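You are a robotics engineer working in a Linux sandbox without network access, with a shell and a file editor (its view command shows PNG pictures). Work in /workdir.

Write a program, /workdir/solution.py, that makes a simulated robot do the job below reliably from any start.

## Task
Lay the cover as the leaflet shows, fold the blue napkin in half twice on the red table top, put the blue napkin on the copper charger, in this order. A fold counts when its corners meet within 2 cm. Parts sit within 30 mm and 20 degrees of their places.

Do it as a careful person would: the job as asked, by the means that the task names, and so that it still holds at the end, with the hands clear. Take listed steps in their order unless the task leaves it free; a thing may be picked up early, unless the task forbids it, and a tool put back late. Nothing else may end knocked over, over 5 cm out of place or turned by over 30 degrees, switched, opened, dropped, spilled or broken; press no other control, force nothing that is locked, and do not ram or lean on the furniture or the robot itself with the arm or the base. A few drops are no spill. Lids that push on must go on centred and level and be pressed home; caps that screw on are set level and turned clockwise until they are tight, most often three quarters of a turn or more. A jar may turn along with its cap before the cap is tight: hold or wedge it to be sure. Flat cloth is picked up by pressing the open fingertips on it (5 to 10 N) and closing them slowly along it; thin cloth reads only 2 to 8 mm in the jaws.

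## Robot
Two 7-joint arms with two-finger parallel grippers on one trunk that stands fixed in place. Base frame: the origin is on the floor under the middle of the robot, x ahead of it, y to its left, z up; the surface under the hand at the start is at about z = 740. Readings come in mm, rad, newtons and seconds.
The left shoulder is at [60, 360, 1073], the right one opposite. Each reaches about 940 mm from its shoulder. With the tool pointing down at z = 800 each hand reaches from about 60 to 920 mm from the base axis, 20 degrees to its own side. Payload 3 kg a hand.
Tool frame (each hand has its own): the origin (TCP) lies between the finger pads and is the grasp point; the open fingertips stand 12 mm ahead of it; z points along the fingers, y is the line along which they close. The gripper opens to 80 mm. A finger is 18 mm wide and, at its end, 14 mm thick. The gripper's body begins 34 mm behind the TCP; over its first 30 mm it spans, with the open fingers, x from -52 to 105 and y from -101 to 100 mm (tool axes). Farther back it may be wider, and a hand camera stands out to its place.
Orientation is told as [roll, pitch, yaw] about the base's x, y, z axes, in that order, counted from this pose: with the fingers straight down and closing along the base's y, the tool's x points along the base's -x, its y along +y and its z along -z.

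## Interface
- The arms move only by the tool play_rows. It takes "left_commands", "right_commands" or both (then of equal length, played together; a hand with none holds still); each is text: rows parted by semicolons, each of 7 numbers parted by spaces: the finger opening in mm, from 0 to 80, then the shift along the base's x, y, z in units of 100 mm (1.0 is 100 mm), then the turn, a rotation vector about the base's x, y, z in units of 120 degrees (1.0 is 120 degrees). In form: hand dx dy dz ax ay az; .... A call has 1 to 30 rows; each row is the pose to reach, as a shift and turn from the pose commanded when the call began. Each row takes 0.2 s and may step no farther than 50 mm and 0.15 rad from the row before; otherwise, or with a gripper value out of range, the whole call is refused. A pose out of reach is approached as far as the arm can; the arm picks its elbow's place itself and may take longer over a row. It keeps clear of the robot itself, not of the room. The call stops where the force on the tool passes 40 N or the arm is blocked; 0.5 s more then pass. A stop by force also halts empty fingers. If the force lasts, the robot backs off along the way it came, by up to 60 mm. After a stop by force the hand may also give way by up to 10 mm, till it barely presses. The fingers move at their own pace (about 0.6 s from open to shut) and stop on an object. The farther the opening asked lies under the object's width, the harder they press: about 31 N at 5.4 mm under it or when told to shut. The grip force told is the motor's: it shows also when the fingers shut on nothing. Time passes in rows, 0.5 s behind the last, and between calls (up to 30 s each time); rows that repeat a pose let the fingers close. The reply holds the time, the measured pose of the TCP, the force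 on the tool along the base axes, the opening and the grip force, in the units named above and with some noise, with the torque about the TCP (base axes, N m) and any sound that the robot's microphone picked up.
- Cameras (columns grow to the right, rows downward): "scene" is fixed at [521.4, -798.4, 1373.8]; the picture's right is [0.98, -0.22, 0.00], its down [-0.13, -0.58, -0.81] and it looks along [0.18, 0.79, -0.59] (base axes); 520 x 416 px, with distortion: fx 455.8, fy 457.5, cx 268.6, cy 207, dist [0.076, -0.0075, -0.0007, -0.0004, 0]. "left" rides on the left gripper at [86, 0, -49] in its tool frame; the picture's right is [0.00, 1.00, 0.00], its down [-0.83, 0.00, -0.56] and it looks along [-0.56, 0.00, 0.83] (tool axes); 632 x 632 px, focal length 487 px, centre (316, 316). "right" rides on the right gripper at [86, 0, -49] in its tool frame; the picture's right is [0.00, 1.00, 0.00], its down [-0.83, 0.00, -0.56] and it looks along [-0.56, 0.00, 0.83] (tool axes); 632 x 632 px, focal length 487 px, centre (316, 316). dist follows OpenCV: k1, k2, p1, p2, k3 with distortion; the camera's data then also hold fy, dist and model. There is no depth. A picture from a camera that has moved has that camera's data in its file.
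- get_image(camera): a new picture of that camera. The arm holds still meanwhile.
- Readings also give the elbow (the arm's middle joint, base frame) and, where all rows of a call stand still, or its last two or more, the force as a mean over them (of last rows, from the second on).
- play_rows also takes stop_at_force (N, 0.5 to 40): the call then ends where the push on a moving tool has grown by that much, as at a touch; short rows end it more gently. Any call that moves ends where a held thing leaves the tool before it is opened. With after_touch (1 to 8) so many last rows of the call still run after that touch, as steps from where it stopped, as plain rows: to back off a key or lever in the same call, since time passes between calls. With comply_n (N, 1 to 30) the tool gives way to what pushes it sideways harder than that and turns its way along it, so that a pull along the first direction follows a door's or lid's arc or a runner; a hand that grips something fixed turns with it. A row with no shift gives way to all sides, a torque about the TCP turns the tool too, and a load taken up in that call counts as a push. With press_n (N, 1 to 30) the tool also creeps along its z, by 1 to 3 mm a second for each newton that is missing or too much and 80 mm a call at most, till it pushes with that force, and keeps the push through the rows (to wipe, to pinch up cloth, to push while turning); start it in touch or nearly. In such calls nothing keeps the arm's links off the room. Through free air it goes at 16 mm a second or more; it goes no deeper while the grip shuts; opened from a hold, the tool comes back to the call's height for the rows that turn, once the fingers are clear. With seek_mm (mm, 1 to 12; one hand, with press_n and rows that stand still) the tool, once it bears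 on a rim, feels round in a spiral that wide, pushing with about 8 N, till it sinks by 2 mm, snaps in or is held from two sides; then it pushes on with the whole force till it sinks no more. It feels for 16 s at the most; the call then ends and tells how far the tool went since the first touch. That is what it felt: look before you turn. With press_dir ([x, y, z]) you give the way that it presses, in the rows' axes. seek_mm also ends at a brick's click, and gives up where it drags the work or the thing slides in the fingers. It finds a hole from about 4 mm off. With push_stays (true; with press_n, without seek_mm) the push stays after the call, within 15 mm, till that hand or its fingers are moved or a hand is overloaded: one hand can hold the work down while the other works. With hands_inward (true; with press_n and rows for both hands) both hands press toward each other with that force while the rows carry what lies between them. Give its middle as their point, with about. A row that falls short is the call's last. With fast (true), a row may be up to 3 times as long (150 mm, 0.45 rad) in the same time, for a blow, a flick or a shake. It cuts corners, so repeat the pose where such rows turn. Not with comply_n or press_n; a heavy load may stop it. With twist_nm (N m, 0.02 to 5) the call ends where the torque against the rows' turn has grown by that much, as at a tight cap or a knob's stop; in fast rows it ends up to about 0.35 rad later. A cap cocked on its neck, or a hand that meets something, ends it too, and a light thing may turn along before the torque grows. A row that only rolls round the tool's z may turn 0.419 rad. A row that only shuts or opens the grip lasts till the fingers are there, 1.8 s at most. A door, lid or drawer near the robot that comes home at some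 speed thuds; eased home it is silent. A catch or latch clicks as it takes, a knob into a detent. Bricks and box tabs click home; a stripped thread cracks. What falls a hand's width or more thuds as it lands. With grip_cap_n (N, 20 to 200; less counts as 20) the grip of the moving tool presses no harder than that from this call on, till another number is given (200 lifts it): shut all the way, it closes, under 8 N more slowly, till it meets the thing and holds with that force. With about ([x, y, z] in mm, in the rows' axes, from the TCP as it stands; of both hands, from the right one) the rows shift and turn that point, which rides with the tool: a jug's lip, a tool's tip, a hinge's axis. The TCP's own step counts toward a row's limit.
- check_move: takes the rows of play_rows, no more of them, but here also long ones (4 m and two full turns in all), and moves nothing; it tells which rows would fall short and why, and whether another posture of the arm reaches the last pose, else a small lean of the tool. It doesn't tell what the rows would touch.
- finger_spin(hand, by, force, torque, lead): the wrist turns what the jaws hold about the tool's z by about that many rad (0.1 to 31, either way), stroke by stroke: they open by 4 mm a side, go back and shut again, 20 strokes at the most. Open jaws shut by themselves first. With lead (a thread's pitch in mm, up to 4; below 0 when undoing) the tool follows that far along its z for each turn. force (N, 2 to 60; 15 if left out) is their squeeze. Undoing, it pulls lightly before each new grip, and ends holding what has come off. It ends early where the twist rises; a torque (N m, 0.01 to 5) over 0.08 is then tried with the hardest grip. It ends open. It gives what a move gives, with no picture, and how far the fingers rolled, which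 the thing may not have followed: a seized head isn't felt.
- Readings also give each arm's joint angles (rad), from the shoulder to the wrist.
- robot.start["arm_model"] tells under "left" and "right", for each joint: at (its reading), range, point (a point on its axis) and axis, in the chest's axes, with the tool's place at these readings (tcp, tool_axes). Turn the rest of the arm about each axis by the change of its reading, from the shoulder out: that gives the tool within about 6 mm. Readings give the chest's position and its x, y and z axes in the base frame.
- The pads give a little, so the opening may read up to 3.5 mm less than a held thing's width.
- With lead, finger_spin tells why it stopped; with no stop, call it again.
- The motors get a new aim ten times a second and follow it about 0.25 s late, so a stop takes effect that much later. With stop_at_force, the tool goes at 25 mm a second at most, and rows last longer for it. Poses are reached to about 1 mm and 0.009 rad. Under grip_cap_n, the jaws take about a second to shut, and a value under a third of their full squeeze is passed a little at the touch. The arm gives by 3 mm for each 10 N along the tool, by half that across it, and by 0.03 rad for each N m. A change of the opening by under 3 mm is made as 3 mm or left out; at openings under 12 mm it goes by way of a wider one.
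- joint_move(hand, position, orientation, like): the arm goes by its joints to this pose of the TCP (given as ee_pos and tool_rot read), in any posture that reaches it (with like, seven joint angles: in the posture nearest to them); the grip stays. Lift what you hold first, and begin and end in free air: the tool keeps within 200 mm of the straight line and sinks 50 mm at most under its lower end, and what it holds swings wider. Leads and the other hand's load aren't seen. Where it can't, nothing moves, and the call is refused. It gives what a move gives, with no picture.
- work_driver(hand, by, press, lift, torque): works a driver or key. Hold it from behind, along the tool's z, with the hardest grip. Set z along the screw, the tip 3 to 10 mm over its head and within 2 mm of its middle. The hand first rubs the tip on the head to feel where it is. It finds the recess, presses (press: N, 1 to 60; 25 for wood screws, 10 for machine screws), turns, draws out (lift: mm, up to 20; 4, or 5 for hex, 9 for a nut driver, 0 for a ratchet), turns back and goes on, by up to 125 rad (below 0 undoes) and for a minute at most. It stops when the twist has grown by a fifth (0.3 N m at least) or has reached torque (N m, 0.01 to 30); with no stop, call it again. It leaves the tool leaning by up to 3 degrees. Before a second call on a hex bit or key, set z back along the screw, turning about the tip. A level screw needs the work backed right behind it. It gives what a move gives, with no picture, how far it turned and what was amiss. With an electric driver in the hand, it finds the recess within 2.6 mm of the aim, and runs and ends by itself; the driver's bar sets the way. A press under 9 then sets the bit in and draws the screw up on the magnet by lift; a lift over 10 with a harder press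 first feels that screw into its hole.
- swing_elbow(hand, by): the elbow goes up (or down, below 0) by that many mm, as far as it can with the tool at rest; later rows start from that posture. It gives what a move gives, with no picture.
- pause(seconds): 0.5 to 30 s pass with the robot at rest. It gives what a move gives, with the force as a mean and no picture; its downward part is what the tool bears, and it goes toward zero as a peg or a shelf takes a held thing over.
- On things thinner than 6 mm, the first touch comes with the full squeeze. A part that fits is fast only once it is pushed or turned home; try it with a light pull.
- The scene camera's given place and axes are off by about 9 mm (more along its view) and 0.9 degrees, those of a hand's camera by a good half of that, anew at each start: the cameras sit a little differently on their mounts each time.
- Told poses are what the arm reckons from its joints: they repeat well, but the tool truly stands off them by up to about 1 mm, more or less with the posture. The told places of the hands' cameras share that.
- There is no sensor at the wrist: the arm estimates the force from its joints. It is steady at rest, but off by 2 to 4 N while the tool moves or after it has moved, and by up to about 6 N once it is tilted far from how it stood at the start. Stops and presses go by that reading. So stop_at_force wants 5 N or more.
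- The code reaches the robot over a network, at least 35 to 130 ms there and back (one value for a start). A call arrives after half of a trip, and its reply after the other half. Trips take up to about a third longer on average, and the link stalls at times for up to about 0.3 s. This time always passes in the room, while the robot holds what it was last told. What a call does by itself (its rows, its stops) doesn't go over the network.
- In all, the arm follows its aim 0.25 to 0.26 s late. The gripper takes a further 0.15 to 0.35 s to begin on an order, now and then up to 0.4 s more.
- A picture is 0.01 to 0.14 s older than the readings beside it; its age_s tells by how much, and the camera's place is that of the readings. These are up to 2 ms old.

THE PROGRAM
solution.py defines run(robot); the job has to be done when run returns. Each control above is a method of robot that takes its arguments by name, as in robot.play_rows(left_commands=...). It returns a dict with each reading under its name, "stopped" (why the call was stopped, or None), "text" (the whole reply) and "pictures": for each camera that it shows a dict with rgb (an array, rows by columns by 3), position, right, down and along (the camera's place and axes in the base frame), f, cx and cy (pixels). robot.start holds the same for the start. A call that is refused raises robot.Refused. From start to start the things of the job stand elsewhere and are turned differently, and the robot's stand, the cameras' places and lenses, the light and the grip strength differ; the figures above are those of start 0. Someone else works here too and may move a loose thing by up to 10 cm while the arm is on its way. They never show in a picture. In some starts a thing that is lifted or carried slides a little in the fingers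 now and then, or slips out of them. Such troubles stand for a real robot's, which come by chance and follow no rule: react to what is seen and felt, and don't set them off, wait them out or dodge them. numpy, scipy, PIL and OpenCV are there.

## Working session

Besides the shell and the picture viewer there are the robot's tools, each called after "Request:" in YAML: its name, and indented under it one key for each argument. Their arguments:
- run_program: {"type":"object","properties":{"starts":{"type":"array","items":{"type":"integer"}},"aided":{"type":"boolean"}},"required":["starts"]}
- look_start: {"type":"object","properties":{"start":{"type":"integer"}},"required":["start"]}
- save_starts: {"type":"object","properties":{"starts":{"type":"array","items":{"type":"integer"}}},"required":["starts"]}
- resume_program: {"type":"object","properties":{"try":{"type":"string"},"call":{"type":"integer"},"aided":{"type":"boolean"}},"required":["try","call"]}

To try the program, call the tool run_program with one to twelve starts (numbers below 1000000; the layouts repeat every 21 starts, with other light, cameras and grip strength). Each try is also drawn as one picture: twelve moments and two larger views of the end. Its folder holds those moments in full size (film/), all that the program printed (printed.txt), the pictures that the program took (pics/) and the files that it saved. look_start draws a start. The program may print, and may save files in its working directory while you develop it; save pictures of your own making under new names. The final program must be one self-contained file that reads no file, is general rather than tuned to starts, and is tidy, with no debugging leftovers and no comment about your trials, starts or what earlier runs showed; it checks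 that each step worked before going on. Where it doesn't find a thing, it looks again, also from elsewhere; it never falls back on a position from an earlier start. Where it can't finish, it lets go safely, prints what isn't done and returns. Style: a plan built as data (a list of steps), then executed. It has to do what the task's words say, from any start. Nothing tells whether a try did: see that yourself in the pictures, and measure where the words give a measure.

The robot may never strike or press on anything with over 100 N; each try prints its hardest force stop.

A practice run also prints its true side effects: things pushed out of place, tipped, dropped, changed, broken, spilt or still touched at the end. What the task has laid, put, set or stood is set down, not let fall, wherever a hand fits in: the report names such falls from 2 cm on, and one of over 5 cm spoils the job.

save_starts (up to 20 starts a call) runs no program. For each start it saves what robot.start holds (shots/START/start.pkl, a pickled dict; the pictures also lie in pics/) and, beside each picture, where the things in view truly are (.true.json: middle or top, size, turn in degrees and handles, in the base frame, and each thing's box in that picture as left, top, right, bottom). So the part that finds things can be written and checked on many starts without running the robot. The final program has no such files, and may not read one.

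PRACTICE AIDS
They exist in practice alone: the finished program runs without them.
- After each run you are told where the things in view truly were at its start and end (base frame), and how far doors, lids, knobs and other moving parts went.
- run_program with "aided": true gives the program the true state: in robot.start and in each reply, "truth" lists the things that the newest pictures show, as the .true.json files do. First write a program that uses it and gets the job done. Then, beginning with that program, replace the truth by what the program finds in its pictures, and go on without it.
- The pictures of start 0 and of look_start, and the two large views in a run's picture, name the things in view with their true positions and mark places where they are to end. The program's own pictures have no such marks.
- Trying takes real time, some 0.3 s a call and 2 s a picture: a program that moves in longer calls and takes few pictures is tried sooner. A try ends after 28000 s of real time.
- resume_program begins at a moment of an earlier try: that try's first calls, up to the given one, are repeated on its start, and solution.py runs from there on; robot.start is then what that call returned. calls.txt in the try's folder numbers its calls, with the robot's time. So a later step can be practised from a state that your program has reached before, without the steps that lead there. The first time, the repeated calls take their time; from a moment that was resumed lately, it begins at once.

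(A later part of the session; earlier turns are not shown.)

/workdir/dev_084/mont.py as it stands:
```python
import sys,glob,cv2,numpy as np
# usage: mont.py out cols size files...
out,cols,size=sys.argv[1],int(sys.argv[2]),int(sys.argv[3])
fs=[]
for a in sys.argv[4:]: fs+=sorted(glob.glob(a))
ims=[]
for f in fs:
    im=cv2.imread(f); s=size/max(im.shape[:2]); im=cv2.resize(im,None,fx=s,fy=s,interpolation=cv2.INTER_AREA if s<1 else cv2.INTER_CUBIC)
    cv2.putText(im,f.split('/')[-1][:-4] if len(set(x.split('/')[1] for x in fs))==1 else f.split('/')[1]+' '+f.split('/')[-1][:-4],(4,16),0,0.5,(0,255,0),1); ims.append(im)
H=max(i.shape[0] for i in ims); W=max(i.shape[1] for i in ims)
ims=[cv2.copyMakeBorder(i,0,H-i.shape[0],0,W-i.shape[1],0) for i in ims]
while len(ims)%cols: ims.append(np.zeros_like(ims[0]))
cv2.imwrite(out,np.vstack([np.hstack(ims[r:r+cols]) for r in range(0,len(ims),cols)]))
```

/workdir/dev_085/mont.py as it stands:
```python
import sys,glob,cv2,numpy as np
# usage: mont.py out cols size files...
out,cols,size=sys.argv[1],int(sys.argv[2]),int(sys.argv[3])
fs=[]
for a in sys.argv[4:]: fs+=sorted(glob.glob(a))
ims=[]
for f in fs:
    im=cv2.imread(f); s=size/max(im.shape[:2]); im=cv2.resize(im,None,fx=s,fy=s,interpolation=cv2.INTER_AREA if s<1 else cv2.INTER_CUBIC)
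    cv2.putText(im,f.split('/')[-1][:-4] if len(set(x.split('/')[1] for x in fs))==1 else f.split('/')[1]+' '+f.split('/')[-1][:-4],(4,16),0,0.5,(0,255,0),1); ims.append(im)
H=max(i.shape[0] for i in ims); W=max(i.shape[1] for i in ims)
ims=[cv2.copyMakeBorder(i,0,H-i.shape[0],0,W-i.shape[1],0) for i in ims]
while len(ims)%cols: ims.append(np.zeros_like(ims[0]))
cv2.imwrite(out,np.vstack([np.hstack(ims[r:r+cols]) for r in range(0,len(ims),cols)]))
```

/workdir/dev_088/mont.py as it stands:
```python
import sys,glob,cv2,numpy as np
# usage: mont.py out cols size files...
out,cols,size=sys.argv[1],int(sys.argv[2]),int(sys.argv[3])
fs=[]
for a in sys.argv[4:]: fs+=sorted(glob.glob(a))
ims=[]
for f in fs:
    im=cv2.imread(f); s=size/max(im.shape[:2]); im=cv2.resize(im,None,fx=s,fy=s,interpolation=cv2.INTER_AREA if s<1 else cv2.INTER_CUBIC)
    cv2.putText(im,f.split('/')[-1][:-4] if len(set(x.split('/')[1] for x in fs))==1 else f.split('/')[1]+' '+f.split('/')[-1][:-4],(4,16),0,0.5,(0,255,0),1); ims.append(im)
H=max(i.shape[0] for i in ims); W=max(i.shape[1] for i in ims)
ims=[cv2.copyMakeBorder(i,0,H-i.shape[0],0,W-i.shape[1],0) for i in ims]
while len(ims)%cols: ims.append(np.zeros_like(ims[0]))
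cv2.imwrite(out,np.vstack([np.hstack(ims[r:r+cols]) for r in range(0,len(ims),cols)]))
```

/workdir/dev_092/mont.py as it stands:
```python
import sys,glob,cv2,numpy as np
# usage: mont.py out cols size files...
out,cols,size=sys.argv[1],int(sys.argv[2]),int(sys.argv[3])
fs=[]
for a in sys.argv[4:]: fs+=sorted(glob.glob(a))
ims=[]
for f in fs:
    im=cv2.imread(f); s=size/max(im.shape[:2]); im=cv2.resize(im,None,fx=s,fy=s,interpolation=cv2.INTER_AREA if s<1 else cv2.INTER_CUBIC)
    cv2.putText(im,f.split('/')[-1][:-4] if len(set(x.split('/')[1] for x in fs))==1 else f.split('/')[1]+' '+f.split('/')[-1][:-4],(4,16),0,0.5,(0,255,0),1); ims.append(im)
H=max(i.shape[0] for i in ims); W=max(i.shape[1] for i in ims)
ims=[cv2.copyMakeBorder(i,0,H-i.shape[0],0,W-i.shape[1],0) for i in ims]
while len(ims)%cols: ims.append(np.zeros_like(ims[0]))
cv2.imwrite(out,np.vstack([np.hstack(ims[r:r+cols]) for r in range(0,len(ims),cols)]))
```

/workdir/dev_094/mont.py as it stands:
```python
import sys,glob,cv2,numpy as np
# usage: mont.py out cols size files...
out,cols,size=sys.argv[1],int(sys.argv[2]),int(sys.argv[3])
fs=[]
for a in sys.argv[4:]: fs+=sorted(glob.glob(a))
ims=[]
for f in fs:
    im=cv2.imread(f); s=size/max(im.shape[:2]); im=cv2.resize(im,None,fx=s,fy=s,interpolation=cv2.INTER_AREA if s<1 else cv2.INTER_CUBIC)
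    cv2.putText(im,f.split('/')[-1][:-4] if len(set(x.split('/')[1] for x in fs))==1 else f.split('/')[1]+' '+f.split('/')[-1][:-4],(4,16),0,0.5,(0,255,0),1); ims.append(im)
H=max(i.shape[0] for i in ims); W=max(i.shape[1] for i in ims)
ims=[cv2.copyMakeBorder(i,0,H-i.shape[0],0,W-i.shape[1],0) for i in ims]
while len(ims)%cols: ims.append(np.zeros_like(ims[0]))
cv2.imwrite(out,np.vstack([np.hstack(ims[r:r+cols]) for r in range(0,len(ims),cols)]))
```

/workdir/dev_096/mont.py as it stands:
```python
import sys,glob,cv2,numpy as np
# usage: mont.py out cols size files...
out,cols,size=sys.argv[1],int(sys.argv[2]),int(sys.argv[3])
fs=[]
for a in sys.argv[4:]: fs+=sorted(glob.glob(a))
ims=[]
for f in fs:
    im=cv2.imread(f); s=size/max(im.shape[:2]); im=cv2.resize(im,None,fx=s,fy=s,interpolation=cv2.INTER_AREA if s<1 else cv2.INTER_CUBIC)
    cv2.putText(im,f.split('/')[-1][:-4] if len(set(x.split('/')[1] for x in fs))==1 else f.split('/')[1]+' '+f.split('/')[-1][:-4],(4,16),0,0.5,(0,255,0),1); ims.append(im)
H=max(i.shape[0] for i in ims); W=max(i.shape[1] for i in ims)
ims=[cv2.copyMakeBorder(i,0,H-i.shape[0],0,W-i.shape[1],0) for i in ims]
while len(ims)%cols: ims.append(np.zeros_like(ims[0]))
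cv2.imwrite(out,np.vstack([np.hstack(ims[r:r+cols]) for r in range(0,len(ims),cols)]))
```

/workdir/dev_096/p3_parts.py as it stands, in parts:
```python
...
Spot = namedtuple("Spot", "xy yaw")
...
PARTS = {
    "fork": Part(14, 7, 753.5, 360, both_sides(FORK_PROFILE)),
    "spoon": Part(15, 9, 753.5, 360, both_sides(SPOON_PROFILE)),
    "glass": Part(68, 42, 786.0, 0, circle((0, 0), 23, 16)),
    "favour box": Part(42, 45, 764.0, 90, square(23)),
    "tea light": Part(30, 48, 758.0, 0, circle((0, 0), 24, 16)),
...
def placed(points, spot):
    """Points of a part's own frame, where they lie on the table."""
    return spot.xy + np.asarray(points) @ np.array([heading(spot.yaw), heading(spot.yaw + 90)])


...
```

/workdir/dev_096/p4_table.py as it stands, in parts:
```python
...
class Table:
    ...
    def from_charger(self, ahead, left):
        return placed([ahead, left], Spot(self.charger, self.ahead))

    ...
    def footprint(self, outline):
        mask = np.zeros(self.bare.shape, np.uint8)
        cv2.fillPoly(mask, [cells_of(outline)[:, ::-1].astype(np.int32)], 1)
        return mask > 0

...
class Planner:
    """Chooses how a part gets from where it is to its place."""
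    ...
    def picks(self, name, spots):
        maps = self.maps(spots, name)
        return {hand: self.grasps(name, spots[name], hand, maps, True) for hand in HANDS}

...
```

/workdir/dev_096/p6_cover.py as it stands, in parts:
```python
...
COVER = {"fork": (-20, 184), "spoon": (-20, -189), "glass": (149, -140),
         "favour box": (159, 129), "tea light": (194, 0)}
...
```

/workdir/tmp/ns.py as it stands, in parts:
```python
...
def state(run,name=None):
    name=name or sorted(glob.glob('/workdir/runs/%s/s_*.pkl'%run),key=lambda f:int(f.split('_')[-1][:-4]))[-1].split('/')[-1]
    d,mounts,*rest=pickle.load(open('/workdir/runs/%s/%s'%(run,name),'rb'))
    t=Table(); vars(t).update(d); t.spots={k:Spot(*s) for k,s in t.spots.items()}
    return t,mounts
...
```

```bash
cd /workdir; sed -n 290,342p dev/p8_napkin.py; cat dev/p9_job.py; cat runs/096_start9023/log.txt; cat runs/096_start9017/log.txt; cat tmp/ns.py
```

```text
    def expect(self, depth, width, hand="left", z=CLOTH_Z):
        sheet = self.look(hand, z).sheet()
        if not has_size(sheet, depth, width):
            raise Undone("the napkin measures %.0f by %.0f mm, not %.0f by %.0f" % (sheet.depth, sheet.width, depth, width))
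        if depth == width and not sheet.smooth:
            raise Undone("the napkin's top layers do not lie flat")
        return sheet

    def expect_open(self):
        sheet = self.look().sheet()
        if not lies_open(sheet):
            raise Undone("the napkin does not lie open")
        return sheet

    def glance(self, hand, at, yaw, distance, pitches=(22, 12, 0, -12, -22)):
        """The napkin round that point, while the other hand stays where it is."""
        target = with_z(self.table.base(at), CLOTH_Z)
        for swing, pitch in itertools.product((0, -25, 25), pitches):
            p = unwound(hand, viewpoint(target, distance, yaw + swing + self.table.ahead, pitch))
            if reachable(hand, p):
                self.arms.move(hand, *self.place.way_to(hand, p), opening=80.0)
                return self.shape(hand)
        raise Trouble("the %s hand does not reach the napkin" % hand)

    def corners_near(self, hand, at, yaw):
        """A close view's corners, the one nearest that point first."""
        corners = self.glance(hand, at, yaw, 230, (10, 0, -12, -22)).corners()
        return sorted(corners, key=lambda corner: length(corner.at - at))

    def take_corner(self, hand, corner, way):
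        """Pinches up the hem that leaves a corner on its left (way 1) or right (-1), as seen from outside."""
        for opening, from_hem, from_side in PINCHES:
            seen = self.corners_near(hand, corner.at, corner.inward + 30 * way)
            if not seen or length(seen[0].at - corner.at) > 65:
                break
            corner = seen[0]
            hem, side = corner.inward + 45 * way, corner.inward - 45 * way
            hold = self.hands.first_hold(hand, [Hold(corner.at + from_hem * heading(side) + from_side * heading(hem), hem)])
            if hold and self.hands.pinch(hand, hold, opening):
                return
        raise Trouble("the %s hand did not get the napkin's corner" % hand)

    def draw_out(self, corner, other):
        """Pulls a corner that peeps from the heap into the open, away from the other one."""
        outward = bearing(0.7 * heading(bearing(corner.at - other.at)) - heading(corner.inward))
        start, end = corner.at + 13 * heading(corner.inward), corner.at + 95 * heading(outward)
        p = self.hands.tip("left", start, TABLE_Z + 4, corner.inward)
        self.place.travel("left", raised(p, 45), 0.0)
        self.hands.drag({"left": p}, {"left": self.hands.tip("left", end, TABLE_Z, outward + 180)})
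        return Corner(end + 12 * heading(outward), outward + 180, *corner[2:])

    def take_corners(self, shape):


# ---------------------------------------------------------------- the job

# Each action checks its own result. After a trouble, release frees the hands and the step is tried again;
# if what earlier steps did is undone, the plan goes back to the step named by redo.
Step = namedtuple("Step", "what action release attempts redo", defaults=[None])


def make_plan(place):
    cover, napkin, spread = Cover(place), Napkin(place), "spread the napkin"
    return [
        Step("look the table over", place.survey, cover.release, 3),
        *(Step("lay the " + name, functools.partial(cover.lay, name), cover.release, 4) for name in COVER),
        Step(spread, napkin.spread, napkin.release, 12),
        Step("check the cover before folding", cover.check, cover.release, 3),
        Step("fold the napkin in half", napkin.first_fold, napkin.release, 6, spread),
        Step("fold it in half again", napkin.second_fold, napkin.release, 6, spread),
        Step("turn its open side to the edge", napkin.turn_round, napkin.release, 4, spread),
        Step("put the napkin on the charger", napkin.serve, napkin.release, 5, spread),
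        Step("check the cover at the end", cover.check, cover.release, 3),
        Step("take the hands away", place.withdraw, cover.release, 3),
    ]


def attempt(what, action):
    """Runs an action; returns the trouble that it met, or None. Whatever that is, the hands still have to let go."""
    try:
        action()
    except Exception as trouble:
        print("%s: %s" % (what, trouble))
        return trouble
    return None


def execute(plan):
    """Returns the steps that are not done."""
    index, failures = 0, Counter()
    while index < len(plan):
        step = plan[index]
        trouble = attempt(step.what, step.action)
        if trouble is None:
            index += 1
            continue
        attempt("let go", step.release)
        failures[step.what] += 1
        if isinstance(trouble, Undone) and step.redo:
            index = [earlier.what for earlier in plan].index(step.redo)
        if failures[step.what] >= step.attempts:
            break
    return plan[index:]


def run(robot):
    place = Workplace(robot)
    undone = execute(make_plan(place))
    if undone:
        attempt("take the hands away", place.withdraw)
        print("Not done: " + "; ".join(step.what for step in undone[:-1] or undone))
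    else:
        print("The cover is laid, and the napkin lies folded on the charger.")
== 0 look the table over  call 0 T 0
== 1 lay the fork  call 37 T 59
  69 tea light right c74 [733, -69, 0]->[510, -20, 0] lift [18, 18, 18, 18, 18]
  102 fork left c64 [824, 233, -71]->[628, -86, 0] lift [18, 18, 32, 32, 84, 84, 46, 18]
== 2 lay the spoon  call 67 T 124
  140 spoon left c56 [729, 192, -84]->[530, 260, 60] lift [18, 18, 18, 18, 18, 18, 46]
  168 spoon right c47 [531, 255, 60]->[629, -459, 0] lift [58, 58, 58, 58, 58, 48, 32, 32, 32, 32, 32, 32, 32]
== 3 lay the glass  call 99 T 199
  207 glass right c40 [734, 9, 0]->[798, -410, 0] lift [18, 18, 18, 18, 18, 53, 53, 53]
== 4 lay the favour box  call 115 T 234
  242 favour box right c178 [898, -382, 26]->[807, -141, 0] lift [36, 18, 18, 18, 18, 18]
== 5 lay the tea light  call 132 T 278
  286 tea light right c54 [511, -20, 0]->[842, -270, 0] lift [42, 42, 43, 43, 43, 43, 43, 43]
== 6 spread the napkin  call 148 T 315
  look 324 [[36, 457], [23, 296], [186, 266], [237, 461]] size 182 180 turn -8 miss [20, 33, 9, 18] fill 0.94
  corners left [([220, 343], 165, 94, [40, 40], 0.08), ([187, 277], 141, 80, [30, 75], 0.01), ([219, 405], -171, 73, [22, 30], 0.09), ([94, 275], 57, 113, [16, 75], 0.18), ([228, 420], 121, 66, [16, 22], 0.12)]
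  corners left [([324, 375], -164, 94, [30, 75], 0.03), ([250, 447], 166, 99, [22, 22], 0.11), ([182, 244], 125, 89, [30, 75], 0.01)]
  pinch left True [288, 372, -120] 2.2 0.0
  corners right [([178, 237], 117, 86, [75, 75], 0.01)]
  pinch right True [156, 265, 72] 2.3 0.0
  take_corners True area 0.28
  taut 292 [[100, 539], [100, 246]]
  forces [-1.0, -1.0] [0.4, 0.6, 0.3, 0.2, 1.4, 2.6, 0.9]
  let go [[305, 534], [305, 256]] [2.2, 2.3]
  look 426 [[39, 588], [21, 260], [338, 228], [354, 561]] size 318 331 turn -4 miss [1, 5, 9, 10] fill 0.95
== 7 check the cover before folding  call 201 T 426
== 8 fold the napkin in half  call 205 T 434
  look 441 [[39, 587], [21, 260], [338, 228], [354, 560]] size 318 331 turn -4 miss [1, 5, 10, 9] fill 0.95
  drag [-57, -39]
    end [-21, 583] expected [-18, 587]
    end [-13, 258] expected [-18, 260]
  scoop [[-21, 555], [-13, 286]]
   widths [1.6, 1.8] True
  taut 277 [[80, 559], [80, 282]]
  forces [-0.6, -0.7] [-0.7, -0.6, -0.5, -0.2, 0.6, 2.9, 0.2]
    end [315, 374] expected [323, 363]
    end [-9, 374] expected [-10, 363]
  let go [[293, 398], [16, 388]] [1.6, 1.6]
  look 523 [[-21, 525], [-14, 363], [325, 376], [321, 536]] size 341 162 turn 2 miss [5, 3, 7, 3] fill 0.98
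== 9 fold it in half again  call 243 T 523
  look 524 [[-21, 525], [-14, 363], [326, 375], [322, 536]] size 342 162 turn 2 miss [5, 2, 7, 4] fill 0.98
    end [-23, 527] expected [-21, 525]
    end [-15, 366] expected [-14, 363]
  scoop [[-23, 502], [-15, 383]]
   widths [8.5, 2.2] False
  drag [37, 29]
    end [5, 530] expected [8, 527]
    end [6, 367] expected [8, 366]
  drag [-23, -24]
    end [-19, 532] expected [-18, 530]
    end [-17, 368] expected [-18, 367]
  scoop [[-19, 507], [-17, 385]]
   widths [2.0, 2.2] True
    end [201, 517] expected [190, 529]
    end [190, 358] expected [190, 363]
    end [186, 517] expected [190, 529]
    end [177, 359] expected [190, 363]
  open [[155, 500], [149, 377]] [1.6, 2.2] [[-15, -16, -93], [15, -16, 87]]
  look 605 [[20, 531], [7, 364], [175, 356], [186, 518]] size 168 165 turn -4 miss [6, 2, 4, 3] fill 0.98
fold it in half again: the napkin's top layers do not lie flat
== 6 spread the napkin  call 295 T 611
  look 613 [[19, 530], [7, 364], [176, 356], [186, 518]] size 168 164 turn -4 miss [6, 2, 5, 3] fill 0.98
  pinch left False [35, 389, -139] 49.9 0.0
  pinch left True [41, 393, -138] 2.3 0.0
  glance right area 0.08 len 157 [([172, 537], [22, 22], 0.04), ([284, 533], [22, 40], 0.12), ([223, 500], [16, 55], 0.15)]
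  let go [[292, 626], [58, 344]] [2.3, 79.7]
  pinch left True [211, 533, -148] 3.2 0.0
  glance right area 0.15 len 223 [([245, 453], [30, 55], 0.03), ([98, 512], [22, 55], 0.02)]
  let go [[292, 626], [58, 344]] [3.2, 79.7]
  pinch left True [138, 512, -1] 2.3 0.0
  glance right area 0.29 len 312 [([202, 337], [40, 40], 0.08), ([86, 439], [30, 75], 0.02)]
  let go [[292, 626], [58, 344]] [2.3, 79.7]
  pinch left True [174, 372, -115] 3.8 0.0
  glance right area 0.35 len 328 [([263, 402], [55, 75], 0.07), ([48, 401], [55, 75], 0.03)]
  let go [[292, 626], [58, 344]] [3.8, 79.7]
   STOP 802.1 stopped in row 2 (left hand): the held thing left the tool; the commanded pose is now the measured one [] {'left': ([525, 156, 787, 0, 0, -140], [526, 156, 802, 0, 0, -139], [251, 279, 1325])}
  pinch left False [78, 427, -139] 50.6 0.0
  pinch left True [83, 431, -140] 2.2 0.0
  glance right area 0.38 len 343 [([42, 536], [55, 75], 0.09), ([294, 480], [16, 30], 0.17), ([70, 360], [40, 75], 0.03)]
  let go [[292, 626], [58, 344]] [2.2, 79.7]
spread the napkin: the napkin does not unfold
== 6 spread the napkin  call 384 T 849
  look 853 [[27, 521], [81, 347], [341, 526], [292, 681]] size 312 168 turn 31 miss [17, 14, 32, 20] fill 0.98
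  pinch left False [92, 391, -122] 50.0 0.0
  pinch left True [96, 397, -123] 2.0 0.0
  glance right area 0.42 len 354 [([70, 494], [40, 75], 0.06), ([278, 363], [30, 55], 0.05), ([108, 319], [30, 40], 0.02)]
  let go [[292, 626], [58, 344]] [2.0, 79.7]
  pinch left True [248, 373, -121] 2.2 0.0
  glance right area 0.25 len 308 [([63, 508], [16, 22], 0.1), ([287, 526], [22, 30], 0.05), ([94, 388], [55, 75], 0.05)]
  pinch right True [125, 409, 36] 2.3 0.0
  take_askew None area 0.46
  taut 339 [[100, 563], [100, 224]]
  forces [-0.2, 0.3] [1.5, 1.0, 2.1, 1.9, 3.1, 3.9, 2.1]
  let go [[305, 581], [305, 256]] [2.2, 2.3]
  glance left area 0.47 len 347 [([80, 389], [75, 75], 0.04)]
  corners left [([79, 387], 17, 89, [75, 75], 0.04)]
  pinch left True [110, 404, -28] 2.2 0.0
  taut 273 [[100, 529], [100, 256]]
  forces [-0.9, -0.0] [0.6, 0.9, 1.3, 2.1, 2.6, 4.0, 0.8]
  let go [[305, 522], [305, 263]] [2.2, 2.3]
  look 1068 [[36, 552], [79, 234], [327, 224], [328, 546]] size 270 320 turn -0 miss [2, 15, 9, 2] fill 0.92
spread the napkin: the napkin does not lie open
== 0 look the table over  call 0 T 0
== 1 lay the fork  call 39 T 55
  66 glass right c40 [714, 28, 0]->[610, -560, 0] lift [18, 18, 53, 53, 43, 43, 53, 53, 18, 18, 18, 18]
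lay the fork: no way to bring the fork to its place
== 1 lay the fork  call 70 T 124
  140 fork left c61 [826, 328, -88]->[629, 14, 0] lift [32, 32, 32, 46, 46, 46, 18]
== 2 lay the spoon  call 87 T 162
  179 spoon left c60 [747, 266, -104]->[670, 100, 30] lift [18, 18, 48, 48, 48, 48, 48]
  212 spoon right c60 [669, 98, 30]->[630, -359, 0] lift [32, 32, 33, 34, 33, 33, 33, 34, 35]
== 3 lay the glass  call 118 T 234
  242 glass right c40 [609, -560, 0]->[799, -310, 0] lift [18, 18, 18, 18, 18, 53, 53, 53, 53]
== 4 lay the favour box  call 134 T 270
  277 favour box right c79 [735, -426, 29]->[808, -41, 0] lift [49, 49, 49, 49, 48, 49, 49, 49]
== 5 lay the tea light  call 150 T 307
  319 tea light left c40 [782, 110, 0]->[710, 80, 0] lift [18, 18]
  347 tea light right c67 [709, 81, 0]->[843, -170, 0] lift [42, 43, 43, 43, 43, 43, 43]
== 6 spread the napkin  call 181 T 374
  look 383 [[55, 462], [-2, 350], [174, 255], [243, 438]] size 190 160 turn -27 miss [15, 26, 20, 14] fill 1.01
  corners left [([219, 345], 167, 98, [30, 40], 0.11), ([188, 278], 141, 82, [30, 75], 0.01), ([218, 405], -171, 78, [22, 30], 0.05), ([229, 418], 126, 71, [16, 22], 0.09)]
  corners left [([323, 380], -163, 94, [30, 75], 0.02), ([251, 452], -173, 98, [16, 22], 0.16), ([184, 245], 126, 89, [30, 75], 0.02)]
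  pinch left True [287, 377, -119] 2.4 0.0
  corners right [([181, 242], 121, 85, [75, 75], 0.01)]
  pinch right True [156, 269, 76] 2.2 0.0
  take_corners True area 0.28
  taut 285 [[100, 535], [100, 250]]
  forces [-1.2, -0.6] [0.1, 0.4, 0.2, 0.9, 1.4, 2.5, 0.4]
  let go [[305, 528], [305, 257]] [2.4, 2.2]
  look 479 [[28, 577], [21, 249], [335, 226], [347, 562]] size 317 332 turn -3 miss [2, 5, 10, 13] fill 0.94
== 7 check the cover before folding  call 233 T 479
== 8 fold the napkin in half  call 237 T 486
  look 492 [[29, 577], [21, 249], [335, 227], [348, 562]] size 317 331 turn -3 miss [2, 5, 10, 12] fill 0.94
  drag [-47, -39]
    end [-19, 575] expected [-18, 577]
    end [-14, 251] expected [-18, 249]
  scoop [[-19, 547], [-14, 279]]
   widths [1.7, 1.7] True
  taut 280 [[80, 553], [80, 273]]
  forces [-0.8, -0.4] [-0.3, 0.1, 0.3, 0.7, 1.6, 3.3, -0.3]
    end [315, 271] expected [323, 262]
    end [-13, 274] expected [-10, 262]
  let go [[293, 294], [13, 287]] [1.7, 1.7]
  look 571 [[-22, 428], [-16, 264], [321, 273], [317, 436]] size 338 164 turn 2 miss [5, 2, 5, 3] fill 0.98
== 9 fold it in half again  call 276 T 571
  look 572 [[-22, 428], [-16, 264], [321, 273], [317, 436]] size 338 163 turn 2 miss [6, 2, 5, 3] fill 0.98
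    end [-25, 431] expected [-22, 428]
    end [-17, 269] expected [-16, 264]
  drag [7, 0]
    end [-22, 433] expected [-18, 431]
    end [-17, 270] expected [-17, 269]
  scoop [[-22, 408], [-17, 287]]
   widths [2.2, 2.2] True
    end [188, 428] expected [190, 431]
    end [188, 266] expected [190, 264]
  open [[156, 406], [160, 284]] [2.2, 2.2] [[-15, -16, -88], [15, -16, 92]]
  look 622 [[18, 432], [18, 264], [185, 263], [185, 429]] size 167 167 turn -0 miss [2, 4, 4, 3] fill 0.98
== 10 turn its open side to the edge  call 308 T 622
  look 623 [[18, 432], [18, 264], [185, 263], [185, 429]] size 167 167 turn -0 miss [2, 3, 4, 3] fill 0.98
  look 654 [[0, 363], [92, 222], [231, 316], [140, 456]] size 168 168 turn 33 miss [3, 4, 3, 2] fill 0.98
  look 680 [[30, 421], [29, 254], [197, 256], [197, 422]] size 168 167 turn -0 miss [2, 5, 2, 2] fill 0.99
== 11 put the napkin on the charger  call 332 T 680
  look 694 [[30, 420], [30, 253], [198, 256], [198, 421]] size 168 166 turn -0 miss [3, 4, 2, 2] fill 0.99
  drag [-48, -48]
    end [-21, 422] expected [-18, 420]
    end [-20, 258] expected [-18, 253]
  scoop [[-21, 398], [-20, 275]]
   widths [5.7, 3.1] True
   can True [[133, 309, 1387], [243, -268, 1327]] 
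  open [[150, 69], [140, -54]] [3.1, 3.1] [[24, -18, -95], [-24, -18, 85]]
  look 753 [[114, 96], [106, -69], [273, -72], [282, 91]] size 168 164 turn -3 miss [3, 5, 4, 7] fill 0.97
== 12 check the cover at the end  call 365 T 753
== 13 take the hands away  call 367 T 754
import json,pickle,glob,sys,numpy as np
from PIL import Image
exec(''.join(open('/workdir/dev/'+f).read() for f in 'p1_motion.py p2_view.py p3_parts.py p4_table.py p5_cell.py p6_cover.py p7_cloth.py p8_napkin.py p9_job.py'.split()))
np.set_printoptions(precision=1, suppress=True, linewidth=200)
def state(run,name=None):
    name=name or sorted(glob.glob('/workdir/runs/%s/s_*.pkl'%run),key=lambda f:int(f.split('_')[-1][:-4]))[-1].split('/')[-1]
    d,mounts,*rest=pickle.load(open('/workdir/runs/%s/%s'%(run,name),'rb'))
    t=Table(); vars(t).update(d); t.spots={k:Spot(*s) for k,s in t.spots.items()}
    return t,mounts
def pic(run,name,mounts=None):
    f='/workdir/runs/%s/pics/%s'%(run,name)
    j=json.load(open(f+'.json')); j['rgb']=np.array(Image.open(f+'.png'))[...,:3]
    return View(j,mounts[name.split('_')[1]] if mounts else NO_MOUNT_ERROR)
```

```bash
cd /workdir; cat dev/p7_cloth.py; cat dev/p5_cell.py
```

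```text
# ---------------------------------------------------------------- seeing the napkin
# From here on, points are in the table's frame: mm in from its near edge, mm left of the charger's middle.

NAPKIN = 333.0
HALF = NAPKIN / 2
CLOTH_Z = TABLE_Z + 3.0
LANE = 226.0            # the napkin is worked on left of this line, clear of the cover
Corner = namedtuple("Corner", "at inward angle legs shading")
Hold = namedtuple("Hold", "at yaw")
# The box round an outline: its corners (near left, near right, far right, far left), how far the
# cloth falls short of each, the share of the box that it fills, and whether its top layer lies flat.
Sheet = namedtuple("Sheet", "corners depth width turn missing fill smooth")


def framed(points, turn):
    """Points in a frame that is turned by that many degrees."""
    return np.asarray(points) @ np.array([heading(turn), heading(turn + 90)]).T


class Shape:
    """The napkin's outline as one view shows it."""

    def __init__(self, view, table, z=CLOTH_Z):
        self.table, self.chart = table, Chart(view, z)
        cloth, blueness = self.chart.mask(cloth_mask(view)), self.chart.draw(view.green + view.blue)
        cloth &= blueness > 0.45 * np.median([0.3, *blueness[cloth & (blueness > 0.2)]])
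        # Where the light bleaches it, the cloth can be told from the top but not from the floor.
        bleached = self.chart.mask((view.rgb[..., 2] > 225) & (view.green > -0.02) & (view.blue > -0.02))
        bleached &= table.local(self.chart.points)[..., 0] > 6
        whole = morph(morph(cloth | bleached, cv2.MORPH_CLOSE, 5), cv2.MORPH_OPEN, 3)
        self.mask = ndimage.binary_propagation(largest(cloth) & whole, mask=whole)
        outlines = blobs(self.mask, 2500)
        if not outlines:
            raise Trouble("the napkin is not to be seen")
        self.area = cv2.contourArea(outlines[0])
        points = table.local(ndimage.gaussian_filter1d(self.chart.place(outlines[0]), 1.0, axis=0, mode="wrap"))
        if cv2.contourArea(points.astype(np.float32), oriented=True) > 0:
            points = points[::-1]
        closed = np.vstack([points, points[:1]])
        run = np.concatenate([[0], np.cumsum(np.linalg.norm(np.diff(closed, axis=0), axis=1))])
        # A point to the mm, clockwise from above; the real ones are not at the border of the view.
        self.outline = np.stack([np.interp(np.arange(0, run[-1], 1.0), run, c) for c in closed.T], axis=1)
        self.real = self.value(morph(self.chart.seen, cv2.MORPH_ERODE, 9), self.outline) > 0.5
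        self.middle = (self.outline.min(axis=0) + self.outline.max(axis=0)) / 2

    def value(self, image, points):
        return self.chart.value(image, self.table.base(points))

    def nearest(self, point):
        return int(np.linalg.norm(self.outline - point, axis=1).argmin())

    def tips(self, away_from):
        """Points where the outline sticks out, the one farthest from that point first."""
        hull = cv2.approxPolyDP(cv2.convexHull(self.outline.astype(np.float32)), 12.0, True)[:, 0]
        farthest = self.outline[np.linalg.norm(self.outline - away_from, axis=1).argmax()]
        return [farthest, *sorted(hull, key=lambda at: -length(at - away_from))]

    def holds_behind(self, tip):
        """Holds in the middle of the cloth, ever farther behind a tip of the outline."""
        points = self.table.local(self.chart.points[self.mask])
        reach = np.linalg.norm(points - tip, axis=1)
        middles = [points[np.abs(reach - depth) < 4].mean(axis=0) for depth in (40, 48, 58, 72)]
        return [Hold(at, bearing(at - tip)) for at in middles]

    def holds_beside(self, tip, head):
        """Holds at the rim of a trailed napkin, where it is widest about a hand's breadth from its tip."""
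        axis = bearing(head - tip)
        rim = self.outline[np.abs(np.linalg.norm(self.outline - tip, axis=1) - 130) < 35]
        aside = framed(rim - tip, axis)[:, 1]
        widest = np.abs(aside).argmax()
        return [Hold(rim[widest] - depth * np.sign(aside[widest]) * heading(axis + 90), axis) for depth in (25, 31, 37)]

    def is_smooth(self):
        """Whether no edge or sharp wrinkle shows well inside the outline."""
        slope = ndimage.gaussian_gradient_magnitude(np.log(self.chart.draw(self.chart.view.light) + 4), 1.2)
        return (slope[morph(self.mask, cv2.MORPH_ERODE, 37)] > 0.05).sum() < 100

    def leg(self, start, way):
        """The straight run of the outline that leaves a point: its length, a point on it, its direction."""
        best = None
        for count in (16, 22, 30, 40, 55, 75):
            run = (start + way * np.arange(count)) % len(self.outline)
            points = self.outline[run[4:]]
            middle = points.mean(axis=0)
            along, across = np.linalg.svd(points - middle, full_matrices=False)[2]
            if not self.real[run].all() or np.abs((points - middle) @ across).max() > 1.3:
                break
            best = count, middle, along * np.sign(along @ (points[-1] - points[0]))
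        return best

    def corners(self):
        """Points where two straight runs of the outline meet at roughly a right angle, clockwise."""
        ahead, behind = (np.roll(self.outline, k, axis=0) - self.outline for k in (-14, 14))
        sharp = (ahead * behind).sum(axis=1) / np.linalg.norm(ahead, axis=1) / np.linalg.norm(behind, axis=1)
        peaks = (sharp == ndimage.maximum_filter1d(sharp, 21, mode="wrap")) & (sharp > -0.62)
        light, found = np.log(self.chart.draw(self.chart.view.light) + 4), []
        for i in np.flatnonzero(peaks):
            legs = [self.leg(i, way) for way in (1, -1)]
            if not all(legs):
                continue
            (_, a, u), (_, b, v) = legs
            angle = wrap(bearing(u) - bearing(v))
            if not 62 < angle < 115:
                continue
            at = a + u * np.linalg.solve(np.stack([u, -v], axis=1), b - a)[0]
            inside = np.array([at + s * u + t * v for s in range(4, 30, 2) for t in range(4, 34 - s, 2)])
            if length(at - self.outline[i]) < 6 and self.value(self.mask, inside).mean() > 0.9:
                found.append(Corner(at, bearing(u + v), angle, sorted(leg[0] for leg in legs),
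                                    float(self.value(light, inside).std())))
        return found

    def hems(self):
        """Long straight runs of the outline that leave a corner: the corner, their other end, and the heading
        from them into the napkin."""
        for corner, way in itertools.product(self.corners(), (1, -1)):
            run = np.roll(self.outline, -self.nearest(corner.at), axis=0)[::way][:400] - corner.at
            straight = [k for k in range(200, len(run), 3) if np.abs(framed(run[:k], bearing(run[k]))[:, 1]).max() < 8]
            if straight and length(run[straight[-1]]) < NAPKIN + 15:
                end = run[straight[-1] - 6]
                yield corner, corner.at + end, bearing(end) - 90 * way

    def sheet(self):
        turn = wrap(cv2.minAreaRect(self.outline.astype(np.float32))[2], 90)
        points, corners, missing = framed(self.outline, turn), [], []
        for signs in ((-1, 1), (-1, -1), (1, -1), (1, 1)):
            out = points * signs
            near = out[np.linalg.norm(out - out[out.sum(axis=1).argmax()], axis=1) < 45]
            corners.append(near.max(axis=0) * signs)
            missing.append(np.linalg.norm(near - near.max(axis=0), axis=1).min())
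        corners = np.array(corners)
        depth, width = (corners[2:, 0] - corners[1::-1, 0]).mean(), (corners[::3, 1] - corners[1:3, 1]).mean()
        fill = self.area / max(depth * width, 1.0)
        return Sheet(framed(corners, -turn), depth, width, turn, missing, fill, self.is_smooth())

    def end_corner(self, expected, ahead, outward):
        """A corner near that point, of an end from which the napkin runs in one direction, with its side
        facing the other. The side is read where it lies on the table."""
        axes = np.array([heading(ahead), heading(outward)])
        points = (self.outline[self.real] - expected) @ axes.T
        points = points[(np.abs(points + (0, 15)) < (80, 60)).all(axis=1)]
        if len(points) > 60:
            end = np.percentile(points[points[:, 1] > points[:, 1].max() - 40, 0], 8)
            station = max(end + 17, 15 - expected[0]) if axes[0, 0] > 0.7 else end + 17
            flank = points[np.abs(points[:, 0] - station) < 12, 1]
            rim = points[np.abs(points[:, 1] - flank.max(initial=-math.inf) + 20) < 10, 0]
            if len(flank) > 15 and len(rim) > 15:
                return expected + np.array([np.percentile(rim, 25), np.percentile(flank, 75)]) @ axes
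        raise Trouble("the napkin's corner is not where it should be")

    def ends_at(self, corner, outward):
        """Whether the view shows the outline all round a corner, and no cloth that stands out beyond it."""
        reach = np.linalg.norm(self.outline - corner, axis=1)
        return (reach.min() < 12 and self.real[reach < 25].all()
                and ((self.outline[reach < 40] - corner) @ heading(outward)).max() < 10)


def is_clean(corner):
    """Whether a corner lies flat and open enough to be pinched."""
    return corner.legs[0] >= 30 and corner.legs[1] >= 40 and abs(corner.angle - 90) < 17 and corner.shading < 0.07


def has_size(sheet, depth, width):
    """Whether the napkin lies as a whole rectangle of that size. Layers that miss each other make it larger."""
    return (abs(sheet.depth / depth - 1) < 0.05 and abs(sheet.width / width - 1) < 0.05
            and max(sheet.missing) < 17 and 0.92 < sheet.fill < 1.06)


def lies_open(sheet):
    """Whether the napkin can be lifted by its near edge. A wave or a turned far corner hangs itself out."""
    return (NAPKIN - 50 < sheet.depth < NAPKIN + 14 and abs(length(sheet.corners[0] - sheet.corners[1]) - NAPKIN) < 16
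            and max(sheet.missing[:2]) < 12 and 0.85 < sheet.fill < 1.15 and abs(sheet.turn) < 12
            and sheet.corners[1, 1] > LANE - 20)


# ---------------------------------------------------------------- looking and getting about

TRAVEL_Z = 880.0
REST = {hand: pose((430, 430 * SIDE[hand]), 1050) for hand in HANDS}
# Views of the charger: distance, yaw against the arm's direction, offset of the point looked at.
RIM_VIEWS = ((380, 35, 0), (470, 0, 0), (200, 0, 130), (380, -30, 0), (340, -70, 0), (220, -60, 130))
# Views along the table's edge: the hand, and how far left of the charger it stands.
EDGE_VIEWS = (("right", -130), ("left", 560))
# Points to look at, ahead of and left of the charger.
OVERVIEW = ((110, 500), (110, 260), (130, 20), (130, -220))
SEARCH = [(ahead, left) for ahead in (220, 60, -100) for left in range(-360, 760, 180)]


class Workplace:
    """The arms, their cameras and what they have shown of the table."""

    def __init__(self, robot):
        self.arms, self.table = Arms(robot), Table()
        self.mounts = {hand: NO_MOUNT_ERROR for hand in HANDS}

    def view(self, hand):
        return View(self.arms.picture(hand), self.mounts[hand])

    def go(self, hand, *poses, **options):
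        stopped = self.arms.move(hand, *poses, **options)
        if stopped:
            raise Trouble("the %s hand did not get there (%s)" % (hand, stopped))

    def way_to(self, hand, p):
        """Poses that take the empty hand to p over everything on the table."""
        here, p = self.arms.aim[hand], unwound(hand, p)
        ends = [at_height(q, max(q[2], TRAVEL_Z)) for q in (here, p)]
        if self.table.edge is not None:
            heights, points = self.table.heights(8.0), hand_points(80.0)
            if path_headroom(heights, points, drawn_in(hand, ends)) < 10:
                inside = [q - [max(0.0, q[0] - self.table.charger[0] - 30), 0, -40, 0, 0, 0] for q in ends]
                ends = [ends[0], *inside, ends[1]]
        return drawn_in(hand, [here, *ends, p])[1:] or [p]

    def travel(self, hand, p, opening=80.0):
        """Takes the empty hand to p, by way of its rest if the arm finds no other."""
        self.rest(OTHER[hand])
        if self.arms.move(hand, *self.way_to(hand, p), opening=opening):
            self.rest(hand)
            self.go(hand, *self.way_to(hand, p), opening=opening)

    def rest(self, *hands):
        for hand in hands:
            stuck = not self.arms.arrived(hand, REST[hand], 10.0) and self.arms.move(hand, *self.way_to(hand, REST[hand]))
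            if (stuck or self.arms.wound_up(hand)) and self.arms.aim[hand][2] > TRAVEL_Z - 5:
                self.arms.swing_to(hand, REST[hand])
            if not self.arms.arrived(hand, REST[hand], 10.0):
                raise Trouble("the %s hand did not get to its rest" % hand)

    def withdraw(self):
        """Both hands go to rest: first the one that is farther out, unless the other hems it in."""
        order = sorted(HANDS, key=lambda hand: -self.arms.aim[hand][0])
        with contextlib.suppress(Trouble):
            self.rest(*order)
        self.rest(*order[::-1])

    def vantage(self, hand, target, distance, yaw, pitches):
        """A safe pose within reach from which the hand's camera looks at the target, or None."""
        heights = None if self.table.edge is None else self.table.heights(15.0)
        for pitch in pitches:
            p = unwound(hand, viewpoint(target, distance, yaw, pitch))
            room = math.inf if heights is None else headroom(heights, carried(hand_points(80.0), p))
            apart = SIDE[hand] * p[1] > -130 or length(p[:2] - REST[OTHER[hand]][:2]) > 330
            if stretch(hand, p) < ARM_REACH - 8 and reachable(hand, p) and apart and room > 20 and p[2] > TABLE_Z + 90:
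                return p
        return None

    def look_at(self, xy, distance, hand=None, swing=0.0, pitches=(15, 0, -12, -22)):
        """A view of that point of the table, if possible by the hand named, or else by the nearer one."""
        for h in sorted(HANDS, key=lambda h: (h != hand, length(xy - shoulder(h)[:2]))):
            yaw = swing + 0.6 * bearing(xy - shoulder(h)[:2])
            p = self.vantage(h, with_z(xy, TABLE_Z), distance, yaw, pitches)
            if p is not None:
                self.travel(h, p)
                return self.view(h)
        return None

    def take_stock(self, view):
        """Enters all that a view shows; returns the names of the parts found in it."""
        self.table.note(view)
        charger, found = find_charger(view), set()
        if charger and length(charger[0] - self.table.charger) > 10:
            self.table.move_charger(charger[0])
        for name in PARTS:
            spot = find_part(view, name, self.table)
            if spot is None and name == "glass":
                spot = fit_round([view], name, self.table, fallen=False)
            if spot is not None:
                name = self.identify(name, spot)
                self.table.spots[name] = spot
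                found.add(name)
            elif name in self.table.spots and not still_there(view, name, self.table.spots[name]):
                del self.table.spots[name]
            if name in LOOKALIKES and name in self.table.spots:
                cv2.fillPoly(view.cutlery, [outline_in(view, name, self.table.spots[name]).astype(np.int32)], 1)
        return found

    def identify(self, name, spot):
        """On copper, fork and spoon look alike: what is seen there is not the one known to lie far off."""
        known = self.table.spots.get(name, spot)
        mistaken = length(spot.xy - self.table.charger) < CHARGER_RADIUS and length(spot.xy - known.xy) > 130
        return LOOKALIKES.get(name, name) if mistaken else name

    def find_charger(self):
        searches = [lambda h=h: self.view(h) for h in HANDS[::-1]]
        searches += [lambda y=y: self.look_at(np.array([650.0, y]), 480) for y in (-150, 150, -400, 400)]
        for search in searches:
            view = search()
            found = view and find_charger(view)
            if found:
                return found[0]
        raise Trouble("the charger is not to be seen")

    def review(self):
        """Looks at the charger and what stands round it; returns the names of the parts found."""
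        view = self.look_at(self.table.from_charger(70, 0), 500, pitches=(15, 22, 0, -12))
        return self.take_stock(view) if view else set()

    def calibrate(self, hand, centre):
        """Finds how this hand's camera sits on its mount; returns the charger's middle and the views."""
        outward, views = bearing(centre - shoulder(hand)[:2]), []
        for distance, swing, offset in RIM_VIEWS:
            yaw = outward + SIDE[hand] * swing
            p = self.vantage(hand, with_z(centre - offset * heading(yaw), CHARGER_RIM_Z), distance, yaw,
                             (15, 0, -12, -22) if distance > 400 else (0, -12, -22))
            if p is not None:
                self.travel(hand, p)
                views.append(self.view(hand))
                found = None if offset else find_charger(views[-1])
                centre = found[0] if found else centre
        for _ in range(2):
            sightings = [(view, rim_pixels(view, centre)) for view in views]
            sightings = [(view, rim) for view, rim in sightings if len(rim) >= 25]
            if len(sightings) < 3:
                raise Trouble("too few views of the charger's rim")
            mount, centre, misfit = fit_mount(sightings, centre)
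            views = [view.remount(mount) for view in views]
        if misfit > 1.5:
            raise Trouble("the views of the charger's rim disagree")
        self.mounts[hand] = mount
        return centre, views

    def find_edge(self):
        views = []
        for hand, left in EDGE_VIEWS:
            self.travel(hand, pose(self.table.charger + (-130, left), 980, -90 * SIDE[hand]))
            views.append(self.view(hand))
            self.table.note(views[-1])
        if not self.table.find_edge(views):
            raise Trouble("the table's edge is not to be seen")

    def survey(self):
        centre, centres = self.find_charger(), []
        for hand in HANDS[::-1]:
            centre, views = self.calibrate(hand, centre)
            centres.append(centre)
            for view in views:
                self.table.note(view)
        self.table.charger = np.mean(centres, axis=0)
        for point in OVERVIEW:
            view = self.look_at(self.table.from_charger(*point), 480)
            if view:
                self.take_stock(view)
        self.find_edge()
        for name in PARTS:
            if name not in self.table.spots:
                self.search(name, self.hint())

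    def search(self, name, near):
        """Looks the table over for a part, beginning near that point."""
        points = sorted((self.table.from_charger(*point) for point in SEARCH), key=lambda xy: length(xy - near))
        for xy in [near] + points:
            view = self.look_at(xy, 380)
            if view and name in self.take_stock(view):
                return
        raise Trouble("the %s is not to be seen" % name)

    def hint(self):
        """The middle of a small patch of the top that is neither bare nor accounted for."""
        table = self.table
        odd = table.seen & ~table.bare & (table.heights(10.0) <= 0) & table.on_top(table.points, 20)
        patch = largest(morph(odd, cv2.MORPH_OPEN, 5))
        return table.points[patch].mean(axis=0) if patch.any() else table.charger
```

View /workdir/runs/096_start9019/film.png

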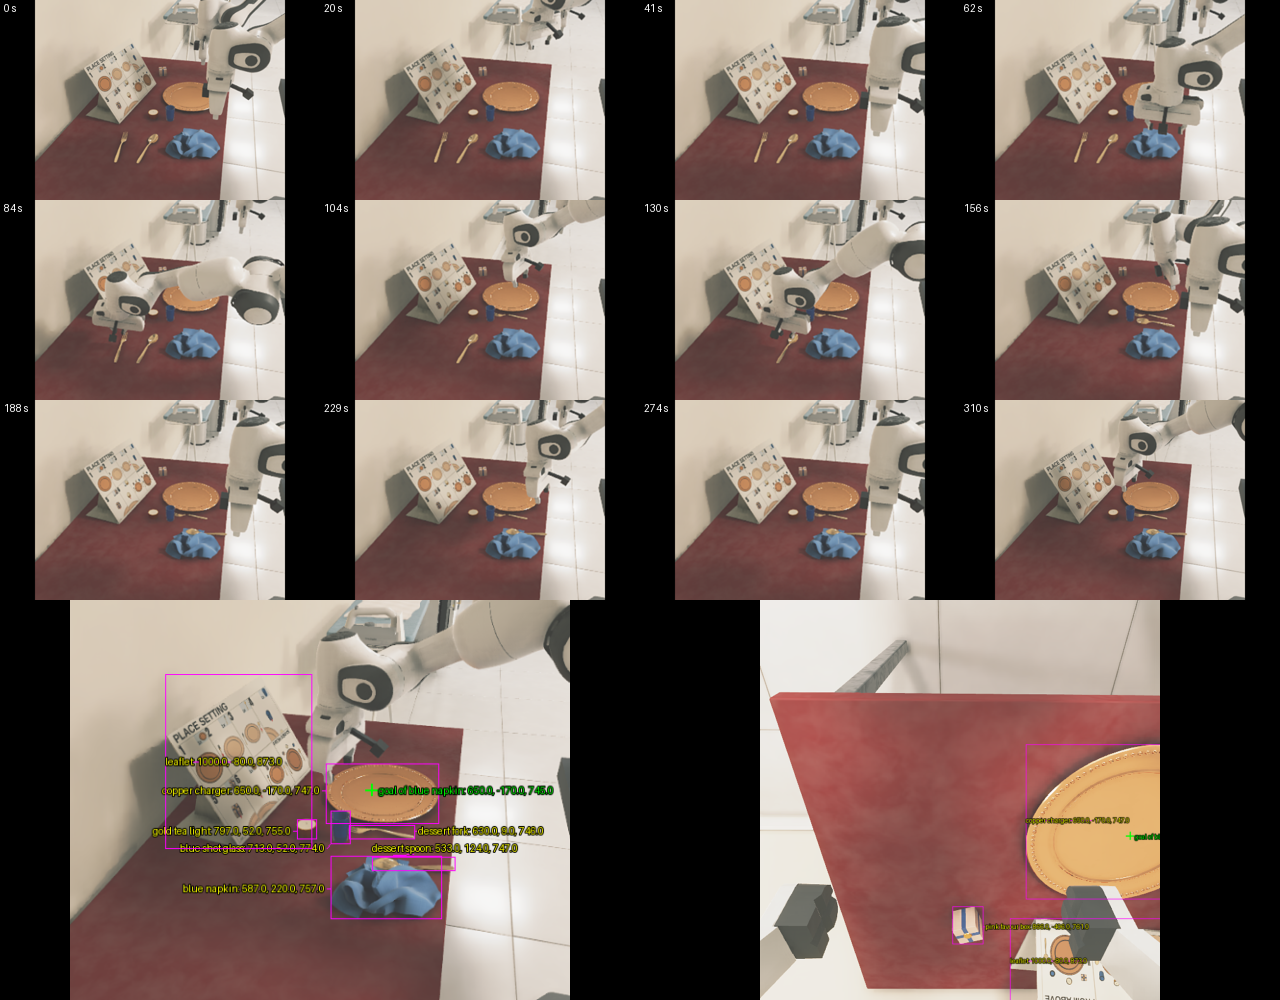

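```bash
cd /workdir; cat runs/096_start9019/calls.txt | sed -n 92,122p | cut -c1-160; python3 dev/mont.py tmp/a.png 3 420 runs/096_start9019/pics/{098_right,100_right,109_right,112_right,114_right,118_left}.png; cat > tmp/t16.py <<'E'
exec(open('/workdir/tmp/ns.py').read())
t,m=state('096_start9019','s_120.pkl')
print(t.spots, t.charger)
P=Planner(t)
goals={name: Spot(t.from_charger(*at), t.ahead) for name, at in COVER.items()}
for n in t.spots: print(n,{h:len(g) for h,g in P.picks(n,t.spots).items()})
maps=P.maps(t.spots,'spoon')
H=maps[2]
im=np.dstack([np.clip(H*4,0,255),t.bare*100,t.cloth*255]).astype(np.uint8)
im[t.footprint(placed(PARTS['spoon'].outline,t.spots['spoon']))]+=np.uint8(90)
Image.fromarray(im[::-1,::-1][60:,100:620]).resize((1040,720),0).save('/workdir/tmp/h.png')
E
python3 tmp/t16.py
```

```text
92 187.8 s play_rows
93 190.0 s play_rows
94 190.1 s get_image
95 193.0 s play_rows
96 193.0 s get_image
97 198.1 s play_rows
98 198.2 s get_image
99 201.6 s play_rows
100 201.7 s get_image
101 215.1 s play_rows
102 215.2 s get_image
103 217.7 s play_rows
104 217.8 s get_image
105 225.9 s play_rows
106 226.0 s get_image
107 228.9 s play_rows
108 229.0 s get_image
109 232.6 s play_rows
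110 232.7 s get_image
111 238.5 s play_rows
112 238.6 s get_image
113 243.8 s play_rows
114 243.9 s get_image
115 248.5 s play_rows
116 251.1 s play_rows
117 251.2 s get_image
118 255.9 s play_rows
119 259.6 s play_rows
120 259.7 s get_image
121 264.1 s play_rows
122 266.5 s play_rows
{'fork': Spot(xy=array([631.7,   5.4]), yaw=np.float64(0.607246007112451)), 'tea light': Spot(xy=array([798.7,  49.5]), yaw=0.0), 'glass': Spot(xy=array([714.9,  48.7]), yaw=0.0), 'favour box': Spot(xy=array([ 871.6, -406.8]), yaw=np.float64(19.57011059921075)), 'spoon': Spot(xy=array([530.1, 121.4]), yaw=np.float64(3.227391742377108))} [ 649.9 -169.5]
fork {'left': 14, 'right': 14}
tea light {'left': 0, 'right': 0}
glass {'left': 13, 'right': 13}
favour box {'left': 0, 'right': 21}
spoon {'left': 0, 'right': 0}
```

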